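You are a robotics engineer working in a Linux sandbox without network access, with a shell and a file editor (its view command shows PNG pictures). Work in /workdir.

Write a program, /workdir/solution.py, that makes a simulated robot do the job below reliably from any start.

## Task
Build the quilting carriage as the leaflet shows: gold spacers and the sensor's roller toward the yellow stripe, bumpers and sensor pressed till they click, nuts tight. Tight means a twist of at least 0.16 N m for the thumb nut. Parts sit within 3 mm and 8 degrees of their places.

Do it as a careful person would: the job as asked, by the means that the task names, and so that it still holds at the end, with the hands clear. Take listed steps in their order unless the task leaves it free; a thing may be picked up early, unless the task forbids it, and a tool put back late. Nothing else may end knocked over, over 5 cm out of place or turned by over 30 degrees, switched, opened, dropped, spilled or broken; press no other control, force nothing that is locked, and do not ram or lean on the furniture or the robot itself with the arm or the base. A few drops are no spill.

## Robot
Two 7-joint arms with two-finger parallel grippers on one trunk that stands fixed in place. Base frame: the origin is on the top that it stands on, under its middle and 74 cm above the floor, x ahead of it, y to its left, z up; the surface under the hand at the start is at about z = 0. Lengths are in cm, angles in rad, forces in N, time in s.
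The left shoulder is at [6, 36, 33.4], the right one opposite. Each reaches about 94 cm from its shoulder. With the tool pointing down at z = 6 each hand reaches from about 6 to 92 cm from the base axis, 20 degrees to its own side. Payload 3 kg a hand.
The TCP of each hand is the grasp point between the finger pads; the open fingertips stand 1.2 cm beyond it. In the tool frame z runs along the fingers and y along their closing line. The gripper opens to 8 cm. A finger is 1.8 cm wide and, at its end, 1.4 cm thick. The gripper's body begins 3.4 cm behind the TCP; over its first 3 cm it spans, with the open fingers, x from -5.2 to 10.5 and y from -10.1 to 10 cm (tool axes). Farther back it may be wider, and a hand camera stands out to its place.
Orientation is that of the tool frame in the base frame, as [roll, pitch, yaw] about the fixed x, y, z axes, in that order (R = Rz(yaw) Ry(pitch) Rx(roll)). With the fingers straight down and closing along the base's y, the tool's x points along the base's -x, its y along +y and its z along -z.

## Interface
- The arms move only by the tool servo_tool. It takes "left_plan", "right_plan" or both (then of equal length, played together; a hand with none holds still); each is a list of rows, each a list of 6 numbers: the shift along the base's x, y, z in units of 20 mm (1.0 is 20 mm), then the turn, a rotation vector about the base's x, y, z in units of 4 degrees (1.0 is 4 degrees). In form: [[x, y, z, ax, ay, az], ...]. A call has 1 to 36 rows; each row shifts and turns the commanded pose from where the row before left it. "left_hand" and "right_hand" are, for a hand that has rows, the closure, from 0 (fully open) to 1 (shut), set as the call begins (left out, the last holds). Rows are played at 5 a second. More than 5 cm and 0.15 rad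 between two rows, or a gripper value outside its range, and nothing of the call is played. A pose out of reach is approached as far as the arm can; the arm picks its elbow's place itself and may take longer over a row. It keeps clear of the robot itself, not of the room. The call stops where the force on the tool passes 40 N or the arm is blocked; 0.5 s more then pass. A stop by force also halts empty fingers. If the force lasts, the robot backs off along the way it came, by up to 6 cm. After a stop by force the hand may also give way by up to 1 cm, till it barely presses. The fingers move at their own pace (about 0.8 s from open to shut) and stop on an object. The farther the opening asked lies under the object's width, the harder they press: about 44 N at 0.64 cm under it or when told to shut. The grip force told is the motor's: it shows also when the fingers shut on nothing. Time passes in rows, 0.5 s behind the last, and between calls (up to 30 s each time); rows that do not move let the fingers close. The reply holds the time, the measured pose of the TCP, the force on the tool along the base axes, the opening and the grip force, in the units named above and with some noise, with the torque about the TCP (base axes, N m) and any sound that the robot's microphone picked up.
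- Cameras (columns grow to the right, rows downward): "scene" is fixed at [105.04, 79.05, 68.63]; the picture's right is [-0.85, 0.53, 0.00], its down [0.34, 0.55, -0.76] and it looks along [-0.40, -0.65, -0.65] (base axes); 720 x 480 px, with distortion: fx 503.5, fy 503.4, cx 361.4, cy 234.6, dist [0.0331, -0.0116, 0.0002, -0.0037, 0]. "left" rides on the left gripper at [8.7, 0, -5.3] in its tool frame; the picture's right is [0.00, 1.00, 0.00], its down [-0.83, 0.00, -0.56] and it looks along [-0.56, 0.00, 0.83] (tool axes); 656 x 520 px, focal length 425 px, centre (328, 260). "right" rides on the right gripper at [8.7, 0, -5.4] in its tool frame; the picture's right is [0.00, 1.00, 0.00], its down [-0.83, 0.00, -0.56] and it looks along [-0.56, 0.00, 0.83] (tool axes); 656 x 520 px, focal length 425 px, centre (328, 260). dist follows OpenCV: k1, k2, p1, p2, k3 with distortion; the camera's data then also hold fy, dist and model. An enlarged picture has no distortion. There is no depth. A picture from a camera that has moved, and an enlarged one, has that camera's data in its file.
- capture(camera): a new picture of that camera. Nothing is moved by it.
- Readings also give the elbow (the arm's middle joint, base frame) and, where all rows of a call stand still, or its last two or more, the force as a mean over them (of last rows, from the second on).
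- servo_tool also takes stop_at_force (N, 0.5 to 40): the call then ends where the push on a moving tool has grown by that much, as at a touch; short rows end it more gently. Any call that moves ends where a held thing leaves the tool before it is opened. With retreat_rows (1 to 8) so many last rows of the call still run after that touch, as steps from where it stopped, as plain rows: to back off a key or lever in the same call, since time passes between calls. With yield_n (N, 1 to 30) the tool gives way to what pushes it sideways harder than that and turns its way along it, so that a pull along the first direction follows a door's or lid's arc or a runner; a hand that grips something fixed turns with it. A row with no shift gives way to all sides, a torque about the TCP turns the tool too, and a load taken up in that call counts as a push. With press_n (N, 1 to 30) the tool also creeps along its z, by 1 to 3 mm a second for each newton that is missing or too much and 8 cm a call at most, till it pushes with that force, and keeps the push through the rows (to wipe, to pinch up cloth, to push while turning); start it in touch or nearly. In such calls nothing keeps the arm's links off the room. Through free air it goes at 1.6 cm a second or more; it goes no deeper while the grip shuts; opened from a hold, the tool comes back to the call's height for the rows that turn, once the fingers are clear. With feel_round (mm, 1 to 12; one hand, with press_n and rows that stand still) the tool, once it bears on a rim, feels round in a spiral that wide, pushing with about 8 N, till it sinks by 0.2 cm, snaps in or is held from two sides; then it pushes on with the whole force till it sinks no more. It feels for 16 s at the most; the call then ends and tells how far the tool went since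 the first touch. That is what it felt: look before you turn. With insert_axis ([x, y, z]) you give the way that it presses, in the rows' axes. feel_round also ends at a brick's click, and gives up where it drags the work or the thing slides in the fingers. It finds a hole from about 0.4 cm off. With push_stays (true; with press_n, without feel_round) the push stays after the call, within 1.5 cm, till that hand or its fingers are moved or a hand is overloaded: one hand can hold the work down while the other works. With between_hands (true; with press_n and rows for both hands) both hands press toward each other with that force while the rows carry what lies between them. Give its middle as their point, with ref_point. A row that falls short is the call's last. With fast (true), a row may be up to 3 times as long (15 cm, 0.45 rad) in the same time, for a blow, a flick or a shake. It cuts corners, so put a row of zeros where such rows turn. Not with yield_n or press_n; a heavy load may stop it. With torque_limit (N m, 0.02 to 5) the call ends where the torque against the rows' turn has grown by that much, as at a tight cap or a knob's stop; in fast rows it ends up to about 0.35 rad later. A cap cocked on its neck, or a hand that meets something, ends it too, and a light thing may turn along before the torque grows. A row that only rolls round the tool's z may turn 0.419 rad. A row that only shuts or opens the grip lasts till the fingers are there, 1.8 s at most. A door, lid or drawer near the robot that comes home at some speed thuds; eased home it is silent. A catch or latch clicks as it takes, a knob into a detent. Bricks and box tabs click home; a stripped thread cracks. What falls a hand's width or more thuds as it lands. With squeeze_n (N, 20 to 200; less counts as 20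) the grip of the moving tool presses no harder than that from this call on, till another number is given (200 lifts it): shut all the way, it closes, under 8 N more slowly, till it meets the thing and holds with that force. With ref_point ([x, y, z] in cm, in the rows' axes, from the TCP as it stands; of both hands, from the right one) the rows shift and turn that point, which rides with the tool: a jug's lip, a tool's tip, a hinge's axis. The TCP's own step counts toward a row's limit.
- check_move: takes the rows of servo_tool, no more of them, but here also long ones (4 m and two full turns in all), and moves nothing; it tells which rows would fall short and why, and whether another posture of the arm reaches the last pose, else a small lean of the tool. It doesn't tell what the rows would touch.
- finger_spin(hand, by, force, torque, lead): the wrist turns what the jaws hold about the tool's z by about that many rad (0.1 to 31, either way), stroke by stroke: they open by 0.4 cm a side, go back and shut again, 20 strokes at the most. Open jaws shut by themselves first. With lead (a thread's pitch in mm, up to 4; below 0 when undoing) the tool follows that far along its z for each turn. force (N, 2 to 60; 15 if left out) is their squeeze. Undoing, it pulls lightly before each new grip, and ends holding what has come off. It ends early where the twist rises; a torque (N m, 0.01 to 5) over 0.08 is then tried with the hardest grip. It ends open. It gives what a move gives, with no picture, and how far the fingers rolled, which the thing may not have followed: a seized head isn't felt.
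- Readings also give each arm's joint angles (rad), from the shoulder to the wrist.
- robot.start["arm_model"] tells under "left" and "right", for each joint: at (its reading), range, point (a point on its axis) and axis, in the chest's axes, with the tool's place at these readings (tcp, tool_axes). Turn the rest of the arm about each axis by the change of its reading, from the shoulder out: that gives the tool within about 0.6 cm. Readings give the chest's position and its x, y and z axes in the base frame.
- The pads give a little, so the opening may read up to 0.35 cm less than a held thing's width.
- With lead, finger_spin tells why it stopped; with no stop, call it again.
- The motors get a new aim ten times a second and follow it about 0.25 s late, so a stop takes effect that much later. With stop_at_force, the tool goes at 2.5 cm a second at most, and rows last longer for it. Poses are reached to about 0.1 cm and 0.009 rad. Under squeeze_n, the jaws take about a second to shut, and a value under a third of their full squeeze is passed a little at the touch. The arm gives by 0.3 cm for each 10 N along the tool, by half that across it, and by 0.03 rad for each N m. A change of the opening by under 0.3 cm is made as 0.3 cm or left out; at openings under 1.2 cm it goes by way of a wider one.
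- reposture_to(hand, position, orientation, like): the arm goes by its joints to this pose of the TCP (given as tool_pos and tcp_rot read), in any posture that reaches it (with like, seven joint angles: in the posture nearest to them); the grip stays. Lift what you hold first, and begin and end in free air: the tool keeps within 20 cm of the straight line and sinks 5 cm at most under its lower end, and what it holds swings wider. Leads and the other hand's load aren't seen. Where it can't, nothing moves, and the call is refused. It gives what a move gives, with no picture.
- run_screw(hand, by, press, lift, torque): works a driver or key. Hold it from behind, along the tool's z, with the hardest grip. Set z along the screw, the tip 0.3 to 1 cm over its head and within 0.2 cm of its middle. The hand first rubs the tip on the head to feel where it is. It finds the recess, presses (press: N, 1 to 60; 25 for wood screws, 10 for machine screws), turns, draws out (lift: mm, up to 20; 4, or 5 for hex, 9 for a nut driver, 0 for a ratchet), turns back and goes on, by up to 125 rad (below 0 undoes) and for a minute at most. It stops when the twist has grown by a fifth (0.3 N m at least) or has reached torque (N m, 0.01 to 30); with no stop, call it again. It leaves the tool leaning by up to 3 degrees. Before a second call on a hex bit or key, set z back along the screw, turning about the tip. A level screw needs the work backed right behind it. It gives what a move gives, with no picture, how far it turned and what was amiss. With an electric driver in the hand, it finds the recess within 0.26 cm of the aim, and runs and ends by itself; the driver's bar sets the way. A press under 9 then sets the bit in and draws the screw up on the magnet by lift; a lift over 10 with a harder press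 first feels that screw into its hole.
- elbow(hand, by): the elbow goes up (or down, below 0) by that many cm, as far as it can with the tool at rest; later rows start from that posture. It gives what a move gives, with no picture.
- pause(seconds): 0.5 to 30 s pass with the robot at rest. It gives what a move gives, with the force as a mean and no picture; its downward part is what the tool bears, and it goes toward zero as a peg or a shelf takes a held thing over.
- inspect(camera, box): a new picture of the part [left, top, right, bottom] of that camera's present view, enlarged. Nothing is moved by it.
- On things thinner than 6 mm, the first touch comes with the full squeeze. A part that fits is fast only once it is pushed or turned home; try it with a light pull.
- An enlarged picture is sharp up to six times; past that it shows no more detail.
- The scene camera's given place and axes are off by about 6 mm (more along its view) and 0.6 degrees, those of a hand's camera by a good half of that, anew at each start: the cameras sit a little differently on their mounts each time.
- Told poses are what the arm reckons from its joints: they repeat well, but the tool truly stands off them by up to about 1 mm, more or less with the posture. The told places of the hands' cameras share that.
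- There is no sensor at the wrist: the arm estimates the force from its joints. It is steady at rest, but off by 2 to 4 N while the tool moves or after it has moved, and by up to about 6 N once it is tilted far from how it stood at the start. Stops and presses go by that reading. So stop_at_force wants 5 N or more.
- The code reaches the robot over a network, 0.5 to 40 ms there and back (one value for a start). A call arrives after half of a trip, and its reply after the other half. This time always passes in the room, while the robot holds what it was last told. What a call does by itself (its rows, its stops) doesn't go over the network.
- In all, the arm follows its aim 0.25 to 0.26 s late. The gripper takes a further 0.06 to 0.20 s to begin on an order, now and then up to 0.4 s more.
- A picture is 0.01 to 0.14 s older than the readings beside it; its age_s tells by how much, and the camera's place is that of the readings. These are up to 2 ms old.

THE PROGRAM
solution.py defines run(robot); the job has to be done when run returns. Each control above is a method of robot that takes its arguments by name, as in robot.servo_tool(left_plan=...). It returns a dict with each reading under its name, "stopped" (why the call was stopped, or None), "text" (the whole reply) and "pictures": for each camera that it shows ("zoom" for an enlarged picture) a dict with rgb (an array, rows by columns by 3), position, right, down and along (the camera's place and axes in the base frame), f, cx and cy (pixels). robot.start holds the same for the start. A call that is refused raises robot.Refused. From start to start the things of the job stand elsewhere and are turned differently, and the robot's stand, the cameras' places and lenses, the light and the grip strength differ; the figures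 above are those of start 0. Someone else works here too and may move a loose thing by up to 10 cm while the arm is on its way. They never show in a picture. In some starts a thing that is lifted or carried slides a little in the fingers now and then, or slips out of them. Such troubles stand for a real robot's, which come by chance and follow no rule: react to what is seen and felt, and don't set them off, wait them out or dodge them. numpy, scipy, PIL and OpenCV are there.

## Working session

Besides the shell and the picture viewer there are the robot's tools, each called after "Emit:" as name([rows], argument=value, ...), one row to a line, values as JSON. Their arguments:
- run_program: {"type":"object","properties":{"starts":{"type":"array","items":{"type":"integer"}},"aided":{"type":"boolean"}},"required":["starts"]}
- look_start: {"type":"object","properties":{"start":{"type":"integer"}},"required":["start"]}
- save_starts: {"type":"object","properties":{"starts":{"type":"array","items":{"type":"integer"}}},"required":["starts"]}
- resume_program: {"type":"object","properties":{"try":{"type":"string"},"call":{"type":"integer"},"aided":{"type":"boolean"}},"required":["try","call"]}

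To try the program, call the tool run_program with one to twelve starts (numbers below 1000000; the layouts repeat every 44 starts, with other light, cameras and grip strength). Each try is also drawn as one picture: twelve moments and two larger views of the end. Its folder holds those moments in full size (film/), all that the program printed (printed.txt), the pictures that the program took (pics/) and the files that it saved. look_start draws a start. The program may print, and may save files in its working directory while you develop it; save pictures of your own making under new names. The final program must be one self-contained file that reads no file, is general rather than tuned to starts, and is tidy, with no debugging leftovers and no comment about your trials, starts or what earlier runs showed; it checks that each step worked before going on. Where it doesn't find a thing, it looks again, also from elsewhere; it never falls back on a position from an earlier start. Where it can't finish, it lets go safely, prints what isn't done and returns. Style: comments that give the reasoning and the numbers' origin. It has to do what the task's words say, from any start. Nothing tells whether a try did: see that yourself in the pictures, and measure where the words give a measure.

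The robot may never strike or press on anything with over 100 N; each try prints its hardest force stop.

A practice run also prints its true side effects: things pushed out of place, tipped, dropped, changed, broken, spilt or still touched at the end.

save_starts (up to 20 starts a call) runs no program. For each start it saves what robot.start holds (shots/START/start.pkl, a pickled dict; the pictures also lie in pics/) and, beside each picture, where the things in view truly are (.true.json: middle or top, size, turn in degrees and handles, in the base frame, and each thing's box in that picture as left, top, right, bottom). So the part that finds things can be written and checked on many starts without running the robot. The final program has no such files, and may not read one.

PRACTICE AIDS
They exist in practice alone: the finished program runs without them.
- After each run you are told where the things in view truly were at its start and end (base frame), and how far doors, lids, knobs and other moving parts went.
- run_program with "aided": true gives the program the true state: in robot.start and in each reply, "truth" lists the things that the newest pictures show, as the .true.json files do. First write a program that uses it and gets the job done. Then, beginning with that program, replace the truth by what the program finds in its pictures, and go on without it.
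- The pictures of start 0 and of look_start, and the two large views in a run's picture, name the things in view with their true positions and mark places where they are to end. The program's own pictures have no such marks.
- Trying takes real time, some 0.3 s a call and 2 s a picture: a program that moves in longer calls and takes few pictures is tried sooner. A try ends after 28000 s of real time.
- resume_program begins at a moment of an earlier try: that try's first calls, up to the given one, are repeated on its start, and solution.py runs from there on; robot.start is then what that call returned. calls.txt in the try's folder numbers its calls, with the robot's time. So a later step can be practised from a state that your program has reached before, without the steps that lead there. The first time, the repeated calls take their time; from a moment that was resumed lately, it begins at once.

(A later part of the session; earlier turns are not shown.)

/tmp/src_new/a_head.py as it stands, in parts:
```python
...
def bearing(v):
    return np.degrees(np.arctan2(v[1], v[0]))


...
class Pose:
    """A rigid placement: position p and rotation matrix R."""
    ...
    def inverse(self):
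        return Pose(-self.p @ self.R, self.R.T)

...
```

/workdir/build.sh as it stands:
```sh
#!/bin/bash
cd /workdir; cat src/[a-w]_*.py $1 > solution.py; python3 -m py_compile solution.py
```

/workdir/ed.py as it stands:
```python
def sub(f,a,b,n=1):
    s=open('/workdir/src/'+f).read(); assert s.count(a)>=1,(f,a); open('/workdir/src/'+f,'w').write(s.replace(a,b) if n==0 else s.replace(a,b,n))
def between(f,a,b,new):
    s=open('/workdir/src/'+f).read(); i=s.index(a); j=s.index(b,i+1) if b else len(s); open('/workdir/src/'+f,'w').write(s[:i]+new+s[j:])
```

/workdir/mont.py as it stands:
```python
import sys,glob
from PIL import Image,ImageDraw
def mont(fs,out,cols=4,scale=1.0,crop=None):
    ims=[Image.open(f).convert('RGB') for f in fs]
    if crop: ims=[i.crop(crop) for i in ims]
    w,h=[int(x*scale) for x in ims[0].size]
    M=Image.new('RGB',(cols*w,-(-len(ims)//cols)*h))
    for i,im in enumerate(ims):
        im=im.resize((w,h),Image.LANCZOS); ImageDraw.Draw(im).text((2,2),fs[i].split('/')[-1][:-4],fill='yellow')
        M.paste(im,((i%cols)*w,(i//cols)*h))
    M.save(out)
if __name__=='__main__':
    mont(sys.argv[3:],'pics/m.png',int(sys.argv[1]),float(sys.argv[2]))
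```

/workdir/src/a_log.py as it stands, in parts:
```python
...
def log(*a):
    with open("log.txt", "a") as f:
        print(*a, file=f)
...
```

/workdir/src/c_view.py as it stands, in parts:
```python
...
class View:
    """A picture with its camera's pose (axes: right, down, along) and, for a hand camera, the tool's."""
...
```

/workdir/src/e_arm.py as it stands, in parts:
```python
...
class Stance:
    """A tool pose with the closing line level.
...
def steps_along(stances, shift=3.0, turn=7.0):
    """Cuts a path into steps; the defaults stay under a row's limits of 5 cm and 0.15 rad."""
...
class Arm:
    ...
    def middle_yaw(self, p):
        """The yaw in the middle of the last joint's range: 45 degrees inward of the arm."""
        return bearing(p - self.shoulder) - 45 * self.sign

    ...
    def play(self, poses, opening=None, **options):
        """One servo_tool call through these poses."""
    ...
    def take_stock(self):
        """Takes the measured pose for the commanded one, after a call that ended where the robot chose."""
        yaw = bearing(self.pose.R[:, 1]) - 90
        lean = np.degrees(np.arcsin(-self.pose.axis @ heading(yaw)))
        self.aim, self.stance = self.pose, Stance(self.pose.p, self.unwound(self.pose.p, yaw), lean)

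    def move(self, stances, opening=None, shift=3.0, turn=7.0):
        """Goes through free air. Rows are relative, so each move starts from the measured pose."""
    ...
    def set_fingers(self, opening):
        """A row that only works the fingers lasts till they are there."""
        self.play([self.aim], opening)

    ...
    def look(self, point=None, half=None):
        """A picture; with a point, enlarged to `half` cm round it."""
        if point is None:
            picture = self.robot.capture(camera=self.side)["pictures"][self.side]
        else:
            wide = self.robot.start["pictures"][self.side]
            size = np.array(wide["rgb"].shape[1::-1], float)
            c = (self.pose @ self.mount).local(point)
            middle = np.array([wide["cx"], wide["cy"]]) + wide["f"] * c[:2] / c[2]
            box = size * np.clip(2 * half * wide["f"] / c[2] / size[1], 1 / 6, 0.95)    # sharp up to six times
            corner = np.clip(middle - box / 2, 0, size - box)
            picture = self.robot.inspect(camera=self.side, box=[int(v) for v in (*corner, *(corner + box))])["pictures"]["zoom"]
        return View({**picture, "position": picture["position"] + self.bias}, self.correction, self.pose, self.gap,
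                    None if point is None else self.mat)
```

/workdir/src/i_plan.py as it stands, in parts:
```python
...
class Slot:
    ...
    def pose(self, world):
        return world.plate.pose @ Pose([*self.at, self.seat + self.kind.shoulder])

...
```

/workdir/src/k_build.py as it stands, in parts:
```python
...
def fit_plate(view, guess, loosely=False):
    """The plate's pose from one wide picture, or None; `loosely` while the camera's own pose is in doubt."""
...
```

```bash
cd /workdir && ls runs/017_start44/*.jpg | grep "spun\|verify" | tr '\n' ' '; python3 mont.py 4 0.5 $(ls runs/017_start44/*spun.jpg | head -3) $(ls runs/017_start44/*verify.jpg | sed -n 4p) $(ls runs/017_start44/*spun.jpg | tail -3) $(ls runs/017_start44/*verify.jpg | tail -1); grep -n "finger_spin" -A2 runs/017_start44/calls.txt | head -12; grep -B8 "nut touch" runs/017_start44/log.txt | cut -c1-200 | head -9; grep -B12 "^(\['the left" runs/017_start7/log.txt | cut -c1-200; grep -A7 "plan left \[33.93" runs/017_start44/log.txt | cut -c1-200
```

```text
runs/017_start44/v009_verify.jpg runs/017_start44/v013_verify.jpg runs/017_start44/v019_verify.jpg runs/017_start44/v023_spun.jpg runs/017_start44/v024_spun.jpg runs/017_start44/v025_spun.jpg runs/017_start44/v026_verify.jpg runs/017_start44/v030_verify.jpg runs/017_start44/v034_verify.jpg runs/017_start44/v040_verify.jpg runs/017_start44/v044_spun.jpg runs/017_start44/v045_spun.jpg runs/017_start44/v046_spun.jpg runs/017_start44/v047_verify.jpg 252:252 355.1 s finger_spin
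253-253 355.1 s inspect
254:254 416.8 s finger_spin
255-255 416.8 s inspect
256:256 441.9 s finger_spin
257-257 441.9 s inspect
258-258 443.1 s servo_tool
--
378:378 634.0 s finger_spin
379-379 634.0 s inspect
380:380 696.3 s finger_spin
381-381 696.4 s inspect
   l 11  [61.51 21.49  8.94] miss [ 0.03 -0.02  0.02] gap 2.52 q3 0.6 sag 1  
grip 0.91 [-0.01 -0.04 -0.01] 0.2 alt 0.93 [ 0.1  -0.04 -0.09] 0.5
sight 0.66 [-0.03 -0.05 -0.  ]
    [v022]
   l 2  [61.47 21.53  7.67] miss [-0.01  0.04 -0.1 ] gap 2.52 q3 0.6 sag 1  
   l 2  [61.48 21.52  7.38] miss [-0.    0.03  0.06] gap 2.52 q3 0.6 sag 1  
   l 2  [61.52 21.48  7.04] miss [ 0.04 -0.01  0.02] gap 2.52 q3 0.5 sag 2  
   l 8 {'stop_at_force': 6.0} [61.48 21.48  6.58] miss [-0.   -0.01  0.61] gap 2.52 q3 0.5 sag 2 stopped in row 5 (left hand): the force on the tool changed by as much as w 
nut touch -0.18835787574609242
   l 1  [69.64 22.39  1.45] miss [ 0.03 -0.01 -0.  ] gap 1.96 q3 0.6 sag 3  
   l 4  [69.65 22.43  2.64] miss [ 0.04  0.03 -0.01] gap 1.96 q3 0.6 sag 3  
   l 4  [69.6  22.36  5.14] miss [-0.01 -0.04 -0.01] gap 1.96 q3 0.6 sag 3  
   l 8  [61.5  21.49  8.55] miss [0.02 0.01 0.  ] gap 1.96 q3 0.6 sag 2  
grip 0.98 [-0.07  0.03 -0.  ] 0.3 alt 0.98 [-0.09  0.03  0.01] 0.2
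sight 0.82 [ 0.   -0.02  0.  ]
    [v005]
   l 2  [61.52 21.49  7.5 ] miss [-0.01 -0.02 -0.04] gap 1.96 q3 0.6 sag 2  
   l 2  [61.55 21.48  7.13] miss [ 0.02 -0.03  0.04] gap 1.96 q3 0.6 sag 2  
   l 2  [61.46 21.57  6.76] miss [-0.07  0.06 -0.03] gap 1.96 q3 0.6 sag 2  
   l 9 {'stop_at_force': 12} [61.67 21.45  6.5 ] miss [ 0.14 -0.06  0.86] gap 1.96 q3 0.6 sag 2 stopped in row 8 (left hand): the force on the tool changed by as much as w 
   l 3 {'press_n': 8, 'feel_round': 4} [61.55 21.56  5.59] miss [-0.12  0.11 -0.91] gap 1.96 q3 0.6 sag 2 stopped in row 3 (left hand): it sank and bears again, or is held from two  
(['the left tool went since the first touch: [-0.09, 0.07, -0.89]', 'stopped in row 3 (left hand): it sank and bears again, or is held from two sides; the commanded pose is now the measured one'], ['s
plan left [33.93 46.58  1.5 ] -45 0.0 3.4000000000000004 1.3 None
   l 3  [33.93 46.56  6.47] miss [-0.   -0.02 -0.02] gap 3.39 q3 0.5 sag 0  
look washer 1.36 [33.97 46.56  0.15] 0 1
    [v017]
   l 4  [33.99 46.61  4.1 ] miss [0.02 0.05 0.01] gap 3.39 q3 0.1 sag 0  
   l 2  [33.93 46.54  3.35] miss [-0.04 -0.02 -0.04] gap 3.39 q3 -0.1 sag 0  
   l 6 {'stop_at_force': 6.0} [33.97 46.57  1.5 ] miss [-0.    0.01  0.01] gap 3.39 q3 -0.2 sag 0  
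   l 9 {'stop_at_force': 6.0} [33.96 46.59  1.26] miss [-0.01  0.03  0.57] gap 3.39 q3 -0.2 sag 0 stopped in row 5 (left hand): the force on the tool changed by as much as w 
```

View /workdir/pics/m.png

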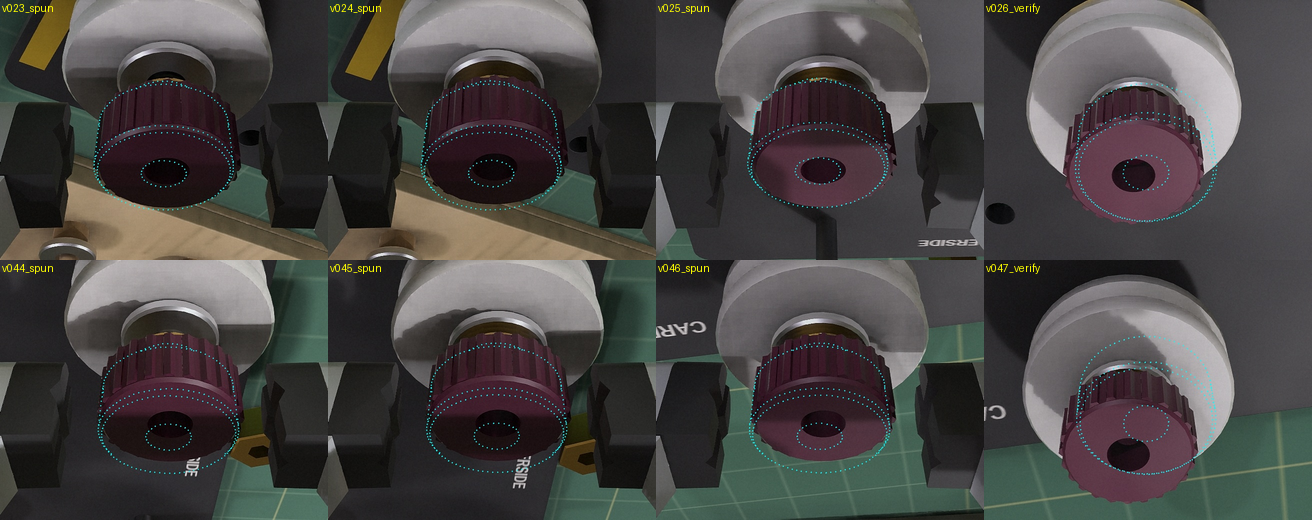

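```bash
cd /workdir && sed -n '248,253p' runs/017_start44/calls.txt; cat > src/x_exp2.py <<'E'

def run(robot):
    arm = Arm(robot, "left")
    arm.correction = Pose([-0.1, -0.13, -0.46])
    home = arm.pose.p.copy()
    mid = arm.middle_yaw(home)
    def st(tag):
        log(tag, arm.reply["time_s"], arm.pose.p - home, round(arm.stance.yaw - mid), arm.gap, arm.reply["left_moment"], arm.force, arm.joints, arm.reply["stopped"], arm.reply.get("heard", ""))
    def roll(to, step=23, **o):
        goal = Stance(arm.stance.p, mid + to)
        arm.play([s.pose for s in steps_along([arm.stance, goal], 3, step)], **o)
        arm.stance = goal
        if arm.reply["stopped"]: arm.take_stock()
    st("begin")
    roll(-125, step=8, torque_limit=0.15, squeeze_n=20); st("first")
    turned = 0
    for k in range(11):
        arm.set_fingers(3.7); st("open")
        roll(125); st("back")
        z = home[2] - min(0.8, 0.1 * k + 0.05)
        arm.aim = arm.pose
        arm.move([Stance([home[0], home[1], z], mid + 125)]); st("centred")
        v = arm.look(arm.pose([0, 0, 1.2]), 3.2)
        arm.set_fingers(0); st("shut")
        roll(-125, step=23 if k < 5 else 8, torque_limit=0.1); st("turned")
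        if arm.reply["stopped"]:
            break
    for j in range(14):
        arm.play([Stance(arm.stance.p, arm.stance.yaw - 3).pose] * 3, squeeze_n=200); arm.stance.yaw -= 3
        st("inch")
        if abs(arm.reply["left_moment"][2]) > 0.4: break
    arm.set_fingers(3.7); st("open")
    v = arm.look(arm.pose([0, 0, 1.2]), 3.2)
E
./build.sh src/x_exp2.py
```

```text
248 288.5 s servo_tool
249 289.4 s servo_tool
250 290.3 s servo_tool
251 291.9 s servo_tool
252 355.1 s finger_spin
253 355.1 s inspect
```

Emit:
resume_program(try="017_start44", call=251)

```text
start 44: the program crashed; ended at 292 s after 0 calls; force stops 0; side effects: carriage nut1 is still touched; picture: runs/018_start44/film.png
truly, at the start (base frame, cm): carriage plate middle [56.0, 14.0, 2.5], turned 90.0 degrees; hexagonal spacer middle [42.2, 14.7, 0.6], turned -71.0 degrees; steel washer middle [64.2, 33.7, 2.2], turned 87.0 degrees; grooved wheel middle [51.0, -21.0, 1.6], turned 90.0 degrees; hexagonal spacer middle [63.0, -22.1, 1.4], turned 141.0 degrees; grooved wheel middle [70.8, 4.1, 0.8], turned -47.0 degrees; steel washer middle [58.6, 34.0, 2.2], turned 87.0 degrees; round spacer middle [69.1, -23.0, 0.9], turned 84.0 degrees; steel washer middle [53.0, 34.2, 2.2], turned 87.0 degrees; grooved wheel middle [53.6, -32.5, 0.8], turned 52.0 degrees; round spacer middle [59.8, -12.5, 1.4], turned -15.0 degrees; grooved wheel middle [47.8, -3.8, 1.6], turned 157.0 degrees; steel washer middle [47.4, 34.5, 2.2], turned 87.0 degrees; thumb nut middle [42.6, 37.3, 0.8], turned -53.0 degrees; stitch sensor middle [51.3, 47.1, 2.2], turned 87.0 degrees; thumb nut middle [58.9, 39.8, 2.0], turned 87.0 degrees
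truly, at the end (base frame, cm): carriage plate middle [56.0, 14.0, 2.5], turned 90.0 degrees; hexagonal spacer middle [46.0, 15.9, 0.6], turned -71.0 degrees; steel washer middle [61.5, 21.5, 4.0], turned 67.0 degrees; grooved wheel middle [51.0, -21.0, 1.6], turned 90.0 degrees; hexagonal spacer middle [61.5, 21.5, 1.6], turned 150.0 degrees; grooved wheel middle [61.5, 21.5, 3.0], turned -47.0 degrees; steel washer middle [58.6, 34.0, 2.2], turned 87.0 degrees; round spacer middle [69.1, -23.0, 0.9], turned 84.0 degrees; steel washer middle [53.0, 34.2, 2.2], turned 87.0 degrees; grooved wheel middle [53.6, -32.5, 0.8], turned 52.0 degrees; round spacer middle [59.8, -12.5, 1.4], turned -15.0 degrees; grooved wheel middle [47.8, -3.8, 1.6], turned 157.0 degrees; steel washer middle [47.4, 34.5, 2.2], turned 87.0 degrees; thumb nut middle [42.6, 37.3, 0.8], turned -53.0 degrees; stitch sensor middle [51.3, 47.1, 2.2], turned 87.0 degrees; thumb nut middle [61.5, 21.5, 5.7], turned 73.0 degrees
Traceback (most recent call last):
  File "solution.py", line 1887, in run
    arm = Arm(robot, "left")
  File "solution.py", line 645, in __init__
    self.mount = self.pose.inverse() @ View(robot.start["pictures"][side]).told
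                                            ~~~~~~~~~~~~~~~~~~~~~~~^^^^^^
KeyError: 'left'
```

```bash
cd /workdir && python3 - <<'E'
from ed import *
sub('e_arm.py','''        self.mount = self.pose.inverse() @ View(robot.start["pictures"][side]).told
''','''        self.wide = robot.start["pictures"].get(side) or robot.capture(camera=side)["pictures"][side]
        self.mount = self.pose.inverse() @ View(self.wide).told
''')
sub('e_arm.py','''            wide = self.robot.start["pictures"][self.side]
''','''            wide = self.wide
''')
E
./build.sh src/x_exp2.py
```

```text
(no output)
```

Emit:
resume_program(try="017_start44", call=251)

```text
start 44: the program ran to its end; ended at 320 s after 24 calls; force stops 0; side effects: none; picture: runs/019_start44/film.png
truly, at the start (base frame, cm): carriage plate middle [56.0, 14.0, 2.5], turned 90.0 degrees; hexagonal spacer middle [42.2, 14.7, 0.6], turned -71.0 degrees; steel washer middle [64.2, 33.7, 2.2], turned 87.0 degrees; grooved wheel middle [51.0, -21.0, 1.6], turned 90.0 degrees; hexagonal spacer middle [63.0, -22.1, 1.4], turned 141.0 degrees; grooved wheel middle [70.8, 4.1, 0.8], turned -47.0 degrees; steel washer middle [58.6, 34.0, 2.2], turned 87.0 degrees; round spacer middle [69.1, -23.0, 0.9], turned 84.0 degrees; steel washer middle [53.0, 34.2, 2.2], turned 87.0 degrees; grooved wheel middle [53.6, -32.5, 0.8], turned 52.0 degrees; round spacer middle [59.8, -12.5, 1.4], turned -15.0 degrees; grooved wheel middle [47.8, -3.8, 1.6], turned 157.0 degrees; steel washer middle [47.4, 34.5, 2.2], turned 87.0 degrees; thumb nut middle [42.6, 37.3, 0.8], turned -53.0 degrees; stitch sensor middle [51.3, 47.1, 2.2], turned 87.0 degrees; thumb nut middle [58.9, 39.8, 2.0],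 turned 87.0 degrees
truly, at the end (base frame, cm): carriage plate middle [56.0, 14.0, 2.5], turned 90.0 degrees; hexagonal spacer middle [46.0, 15.9, 0.6], turned -71.0 degrees; steel washer middle [61.5, 21.5, 4.0], turned 67.0 degrees; grooved wheel middle [51.0, -21.0, 1.6], turned 90.0 degrees; hexagonal spacer middle [61.5, 21.5, 1.6], turned 150.0 degrees; grooved wheel middle [61.5, 21.5, 3.0], turned -47.0 degrees; steel washer middle [58.6, 34.0, 2.2], turned 87.0 degrees; round spacer middle [69.1, -23.0, 0.9], turned 84.0 degrees; steel washer middle [53.0, 34.2, 2.2], turned 87.0 degrees; grooved wheel middle [53.6, -32.5, 0.8], turned 52.0 degrees; round spacer middle [59.8, -12.5, 1.4], turned -15.0 degrees; grooved wheel middle [47.8, -3.8, 1.6], turned 157.0 degrees; thumb nut middle [42.6, 37.3, 0.8], turned -53.0 degrees; thumb nut middle [61.5, 21.5, 5.6], turned -165.0 degrees; thumb nut middle [53.3, 40.0, 2.0], turned 87.0 degrees; rubber bumper middle [70.0, 55.3, 1.0], turned 153.0 degrees
```

```bash
cd /workdir && grep -v "^   l" runs/019_start44/log.txt | cut -c1-260
```

```text
begin 291.9 [0. 0. 0.] -1 2.52 [-0.16, 0.16, 0.12] [1.  0.6 1.2] [-0.304, 0.602, 0.538, 2.098, -0.557, 0.578, -0.421] stopped in row 5 (left hand): the force on the tool changed by as much as was asked; the commanded pose now lies on the row's line, as far alo
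first 295.9 [-0.09  0.05 -0.02] -124 2.55 [0.1, 0.0, 0.23] [0.  0.2 0. ] [-0.616, 0.78, 0.866, 2.061, -0.923, 0.742, -2.361] stopped in row 16 (left hand): the torque grew by the amount asked; the commanded pose is now the measured one 
open 296.9 [-0.09  0.05 -0.02] -124 3.75 [0.12, 0.02, 0.26] [ 0.7 -0.5  0.7] [-0.616, 0.78, 0.866, 2.061, -0.923, 0.742, -2.361] None 
back 299.6 [-0.11  0.1   0.01] 125 3.75 [0.1, 0.02, 0.09] [ 0.2  0.1 -0.6] [0.133, 0.515, 0.115, 2.126, -0.112, 0.506, 1.478] None 
centred 300.5 [-0.04 -0.02 -0.1 ] 125 3.75 [0.04, 0.12, 0.13] [ 0.8  0.4 -0.5] [0.133, 0.52, 0.117, 2.121, -0.117, 0.506, 1.473] None 
shut 302.0 [-0.05 -0.02 -0.1 ] 125 2.63 [0.06, 0.08, 0.1] [-1.5  1.9 -0.4] [0.133, 0.52, 0.117, 2.121, -0.117, 0.508, 1.473] None 
turned 303.4 [-0.07  0.04 -0.09] 51 2.6 [-0.23, -0.12, 0.08] [-1.8  1.5  0.9] [-0.124, 0.555, 0.361, 2.108, -0.38, 0.539, 0.365] stopped in row 5 (left hand): the torque grew by the amount asked; the commanded pose is now the measured one 
inch 304.6 [-0.07  0.04 -0.09] 48 2.58 [-0.03, -0.03, 0.05] [ 0.1  0.7 -0.3] [-0.14, 0.557, 0.375, 2.11, -0.384, 0.539, 0.309] None 
inch 305.7 [-0.07  0.05 -0.09] 45 2.58 [-0.03, -0.2, 0.01] [-1.1  0.   0.3] [-0.148, 0.559, 0.384, 2.11, -0.394, 0.541, 0.264] None 
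inch 306.8 [-0.07  0.05 -0.09] 42 2.58 [-0.04, 0.03, -0.04] [ 1.3 -0.7 -0.7] [-0.159, 0.562, 0.393, 2.108, -0.405, 0.543, 0.216] None 
inch 307.9 [-0.07  0.05 -0.09] 39 2.58 [0.05, 0.02, -0.01] [ 0.9 -0.3 -0.4] [-0.168, 0.564, 0.403, 2.108, -0.414, 0.545, 0.169] None 
inch 309.0 [-0.07  0.05 -0.09] 36 2.58 [0.07, -0.14, 0.02] [-0.7 -0.2  0.2] [-0.175, 0.565, 0.41, 2.107, -0.422, 0.546, 0.131] None 
inch 310.1 [-0.07  0.06 -0.09] 33 2.58 [-0.04, -0.06, 0.03] [ 0.1 -0.1  0.2] [-0.185, 0.567, 0.419, 2.107, -0.433, 0.55, 0.08] None 
inch 311.2 [-0.07  0.06 -0.09] 30 2.58 [0.0, 0.11, 0.1] [ 1.  -0.3  1. ] [-0.195, 0.571, 0.429, 2.105, -0.443, 0.552, 0.033] None 
inch 312.3 [-0.06  0.06 -0.09] 27 2.58 [-0.05, 0.15, 0.13] [1.2 0.1 0.9] [-0.202, 0.572, 0.436, 2.105, -0.452, 0.553, -0.01] None 
inch 313.4 [-0.06  0.07 -0.09] 24 2.58 [-0.13, 0.1, 0.13] [ 1.3  0.3 -0.2] [-0.213, 0.576, 0.447, 2.103, -0.461, 0.557, -0.058] None 
inch 314.5 [-0.06  0.07 -0.09] 21 2.58 [-0.17, 0.11, 0.05] [ 1.  -0.1  0.7] [-0.222, 0.578, 0.454, 2.103, -0.469, 0.559, -0.101] None 
inch 315.6 [-0.06  0.07 -0.1 ] 18 2.58 [-0.01, -0.04, 0.07] [-0.1 -0.4 -0.9] [-0.23, 0.581, 0.464, 2.101, -0.48, 0.562, -0.148] None 
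inch 316.8 [-0.06  0.07 -0.1 ] 15 2.58 [-0.03, 0.07, -0.06] [1.  0.7 0.5] [-0.239, 0.583, 0.471, 2.101, -0.489, 0.564, -0.192] None 
inch 317.9 [-0.05  0.08 -0.1 ] 12 2.58 [-0.05, -0.02, -0.03] [ 0.   0.5 -0.3] [-0.248, 0.586, 0.482, 2.1, -0.499, 0.567, -0.243] None 
inch 319.0 [-0.05  0.08 -0.1 ] 9 2.58 [-0.01, -0.02, -0.03] [ 0.5 -0.4 -0.4] [-0.258, 0.59, 0.49, 2.1, -0.508, 0.569, -0.29] None 
open 319.9 [-0.13 -0.01 -0.11] 9 3.67 [-0.02, -0.07, -0.02] [ 0.1  0.  -0.2] [-0.257, 0.588, 0.49, 2.101, -0.508, 0.569, -0.288] None 
```

```bash
cd /workdir && cat > src/x_exp2.py <<'E'

def run(robot):
    arm = Arm(robot, "left")
    arm.correction = Pose([-0.1, -0.13, -0.46])
    home = arm.pose.p.copy()
    mid = arm.middle_yaw(home)
    def st(tag):
        log(tag, arm.reply["time_s"], arm.pose.p - home, round(bearing(arm.pose.R[:, 1]) - 90, 1), arm.gap, arm.reply["left_moment"], arm.force, arm.reply["stopped"], arm.reply.get("heard", ""))
    def plate():
        v = arm.look()
        hole = Pose([55.5, 14.35, 0])
        p = fit_plate(v, PL[0]); 
        if p is not None: PL[0] = p
    PL = [Pose([55.5, 14.35, 0])]
    arm.move([Stance(arm.stance.p, 10)]); st("begin")
    plate()
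    for deg in (2, 3, 5, 5, 8, 8, 10, 10, 15, 15):
        arm.set_fingers(0)
        arm.play([arm.aim] * 3); m0 = arm.reply["left_moment"][2]
        arm.aim = arm.pose
        goal = Stance(arm.pose.p, arm.stance.yaw - deg)
        arm.play([s.pose for s in steps_along([arm.stance, goal], 3, 1.0)]); arm.stance = goal
        m1 = arm.reply["left_moment"][2]; heard = arm.reply.get("heard", "")
        arm.play([arm.aim] * 4); m2 = arm.reply["left_moment"][2]
        arm.set_fingers(3.5)
        arm.play([arm.aim] * 4); m3 = arm.reply["left_moment"][2]
        log("TWIST", deg, m0, m1, m2, m3, "net", round(m1 - m3, 2), round(m2 - m3, 2), heard); st("open")
        plate()
E
./build.sh src/x_exp2.py
```

```text
(no output)
```

Emit:
resume_program(try="017_start44", call=257)

```text
start 44: the program ran to its end; ended at 535 s after 73 calls; force stops 0; side effects: none; picture: runs/020_start44/film.png
truly, at the start (base frame, cm): carriage plate middle [56.0, 14.0, 2.5], turned 90.0 degrees; hexagonal spacer middle [42.2, 14.7, 0.6], turned -71.0 degrees; steel washer middle [64.2, 33.7, 2.2], turned 87.0 degrees; grooved wheel middle [51.0, -21.0, 1.6], turned 90.0 degrees; hexagonal spacer middle [63.0, -22.1, 1.4], turned 141.0 degrees; grooved wheel middle [70.8, 4.1, 0.8], turned -47.0 degrees; steel washer middle [58.6, 34.0, 2.2], turned 87.0 degrees; round spacer middle [69.1, -23.0, 0.9], turned 84.0 degrees; steel washer middle [53.0, 34.2, 2.2], turned 87.0 degrees; grooved wheel middle [53.6, -32.5, 0.8], turned 52.0 degrees; round spacer middle [59.8, -12.5, 1.4], turned -15.0 degrees; grooved wheel middle [47.8, -3.8, 1.6], turned 157.0 degrees; steel washer middle [47.4, 34.5, 2.2], turned 87.0 degrees; thumb nut middle [42.6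, 37.3, 0.8], turned -53.0 degrees; stitch sensor middle [51.3, 47.1, 2.2], turned 87.0 degrees; thumb nut middle [58.9, 39.8, 2.0], turned 87.0 degrees
truly, at the end (base frame, cm): carriage plate middle [55.7, 14.2, 2.5], turned 92.0 degrees; hexagonal spacer middle [46.0, 15.9, 0.6], turned -71.0 degrees; steel washer middle [61.0, 21.8, 4.0], turned 69.0 degrees; grooved wheel middle [51.0, -21.0, 1.6], turned 90.0 degrees; hexagonal spacer middle [61.0, 21.9, 1.6], turned 151.0 degrees; grooved wheel middle [61.0, 21.9, 3.0], turned -46.0 degrees; steel washer middle [58.6, 34.0, 2.2], turned 87.0 degrees; round spacer middle [69.1, -23.0, 0.9], turned 84.0 degrees; steel washer middle [53.0, 34.2, 2.2], turned 87.0 degrees; grooved wheel middle [53.6, -32.5, 0.8], turned 52.0 degrees; round spacer middle [59.8, -12.5, 1.4], turned -15.0 degrees; grooved wheel middle [47.8, -3.8, 1.6], turned 157.0 degrees; thumb nut middle [42.6, 37.3, 0.8], turned -53.0 degrees; thumb nut middle [61.0, 21.9, 5.0], turned 74.0 degrees; rubber bumper middle [70.0, 55.3, 1.0], turned 153.0 degrees; rubber bumper middle [60.6, 58.6, 1.0], turned -4.0 degrees
```

```bash
cd /workdir && grep -v "^   l" runs/020_start44/log.txt | cut -c1-260
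```

```text
begin 448.3 [0.07 0.05 0.03] 10.0 3.95 [-0.03, 0.1, 0.07] [ 0.7 -0.4 -0.4] None 
plate 0.74 [55.72 14.14 -0.01] 1.55
TWIST 2 0.07 0.3 0.29 0.1 net 0.2 0.19 
open 456.0 [0.05 0.04 0.02] 8.0 3.47 [-0.04, 0.08, 0.1] [ 0.7 -0.4 -0.2] None 
plate 0.75 [55.71 14.14 -0.02] 1.57
TWIST 3 0.08 0.25 0.24 0.13 net 0.12 0.11 
open 463.5 [0.05 0.04 0.02] 5.3 3.56 [-0.04, -0.03, 0.13] [ 0.  -0.9  0.6] None 
plate 0.75 [55.7  14.15 -0.01] 1.56
TWIST 5 0.12 0.3 0.27 0.05 net 0.25 0.22 
open 471.5 [0.07 0.03 0.01] -0.1 3.53 [0.06, -0.06, 0.05] [-0.4 -1.1 -1.6] None 
plate 0.74 [55.7  14.15 -0.02] 1.55
TWIST 5 0.04 0.5 0.51 0.09 net 0.41 0.42 
open 479.1 [0.03 0.02 0.01] -5.0 3.53 [0.03, -0.01, 0.09] [ 0.4 -0.6  0.6] None 
plate 0.72 [55.7  14.15 -0.02] 1.56
TWIST 8 0.13 0.34 0.33 -0.02 net 0.36 0.35 
open 487.9 [0.02 0.02 0.01] -12.9 3.47 [0.13, -0.1, -0.02] [-0.6 -1.   0.2] None 
plate 0.74 [55.7  14.13 -0.03] 1.55
TWIST 8 -0.01 0.29 0.26 0.06 net 0.23 0.2 
open 496.4 [0.04 0.01 0.  ] -21.0 3.47 [0.0, -0.01, 0.06] [ 0.6 -0.1  0.8] None 
plate 0.72 [55.69 14.13 -0.02] 1.51
TWIST 10 0.07 0.38 0.34 0.09 net 0.29 0.25 
open 505.4 [-0.02  0.04 -0.01] -31.1 3.53 [0.04, -0.11, 0.09] [ 0.2 -0.9 -0.6] None 
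plate 0.71 [55.69 14.14 -0.02] 1.52
TWIST 10 0.09 0.58 0.57 0.18 net 0.4 0.39 
open 514.8 [-0.02  0.03 -0.01] -41.0 3.47 [0.0, -0.09, 0.18] [ 0.1 -0.9 -0.6] None 
plate 0.68 [55.67 14.14 -0.03] 1.51
TWIST 15 0.18 0.22 0.21 0.08 net 0.14 0.13 
open 524.7 [-0.02  0.05 -0.01] -55.9 3.53 [0.1, -0.11, 0.08] [ 0.  -0.8 -1.3] None 
plate 0.71 [55.68 14.13 -0.05] 1.54
TWIST 15 0.01 0.4 0.37 0.02 net 0.38 0.35 
open 534.6 [-0.04  0.07  0.06] -71.3 3.58 [0.02, -0.22, 0.02] [ 0.  -0.2  0.3] None 
plate 0.6 [55.68 14.14 -0.03] 1.55
```

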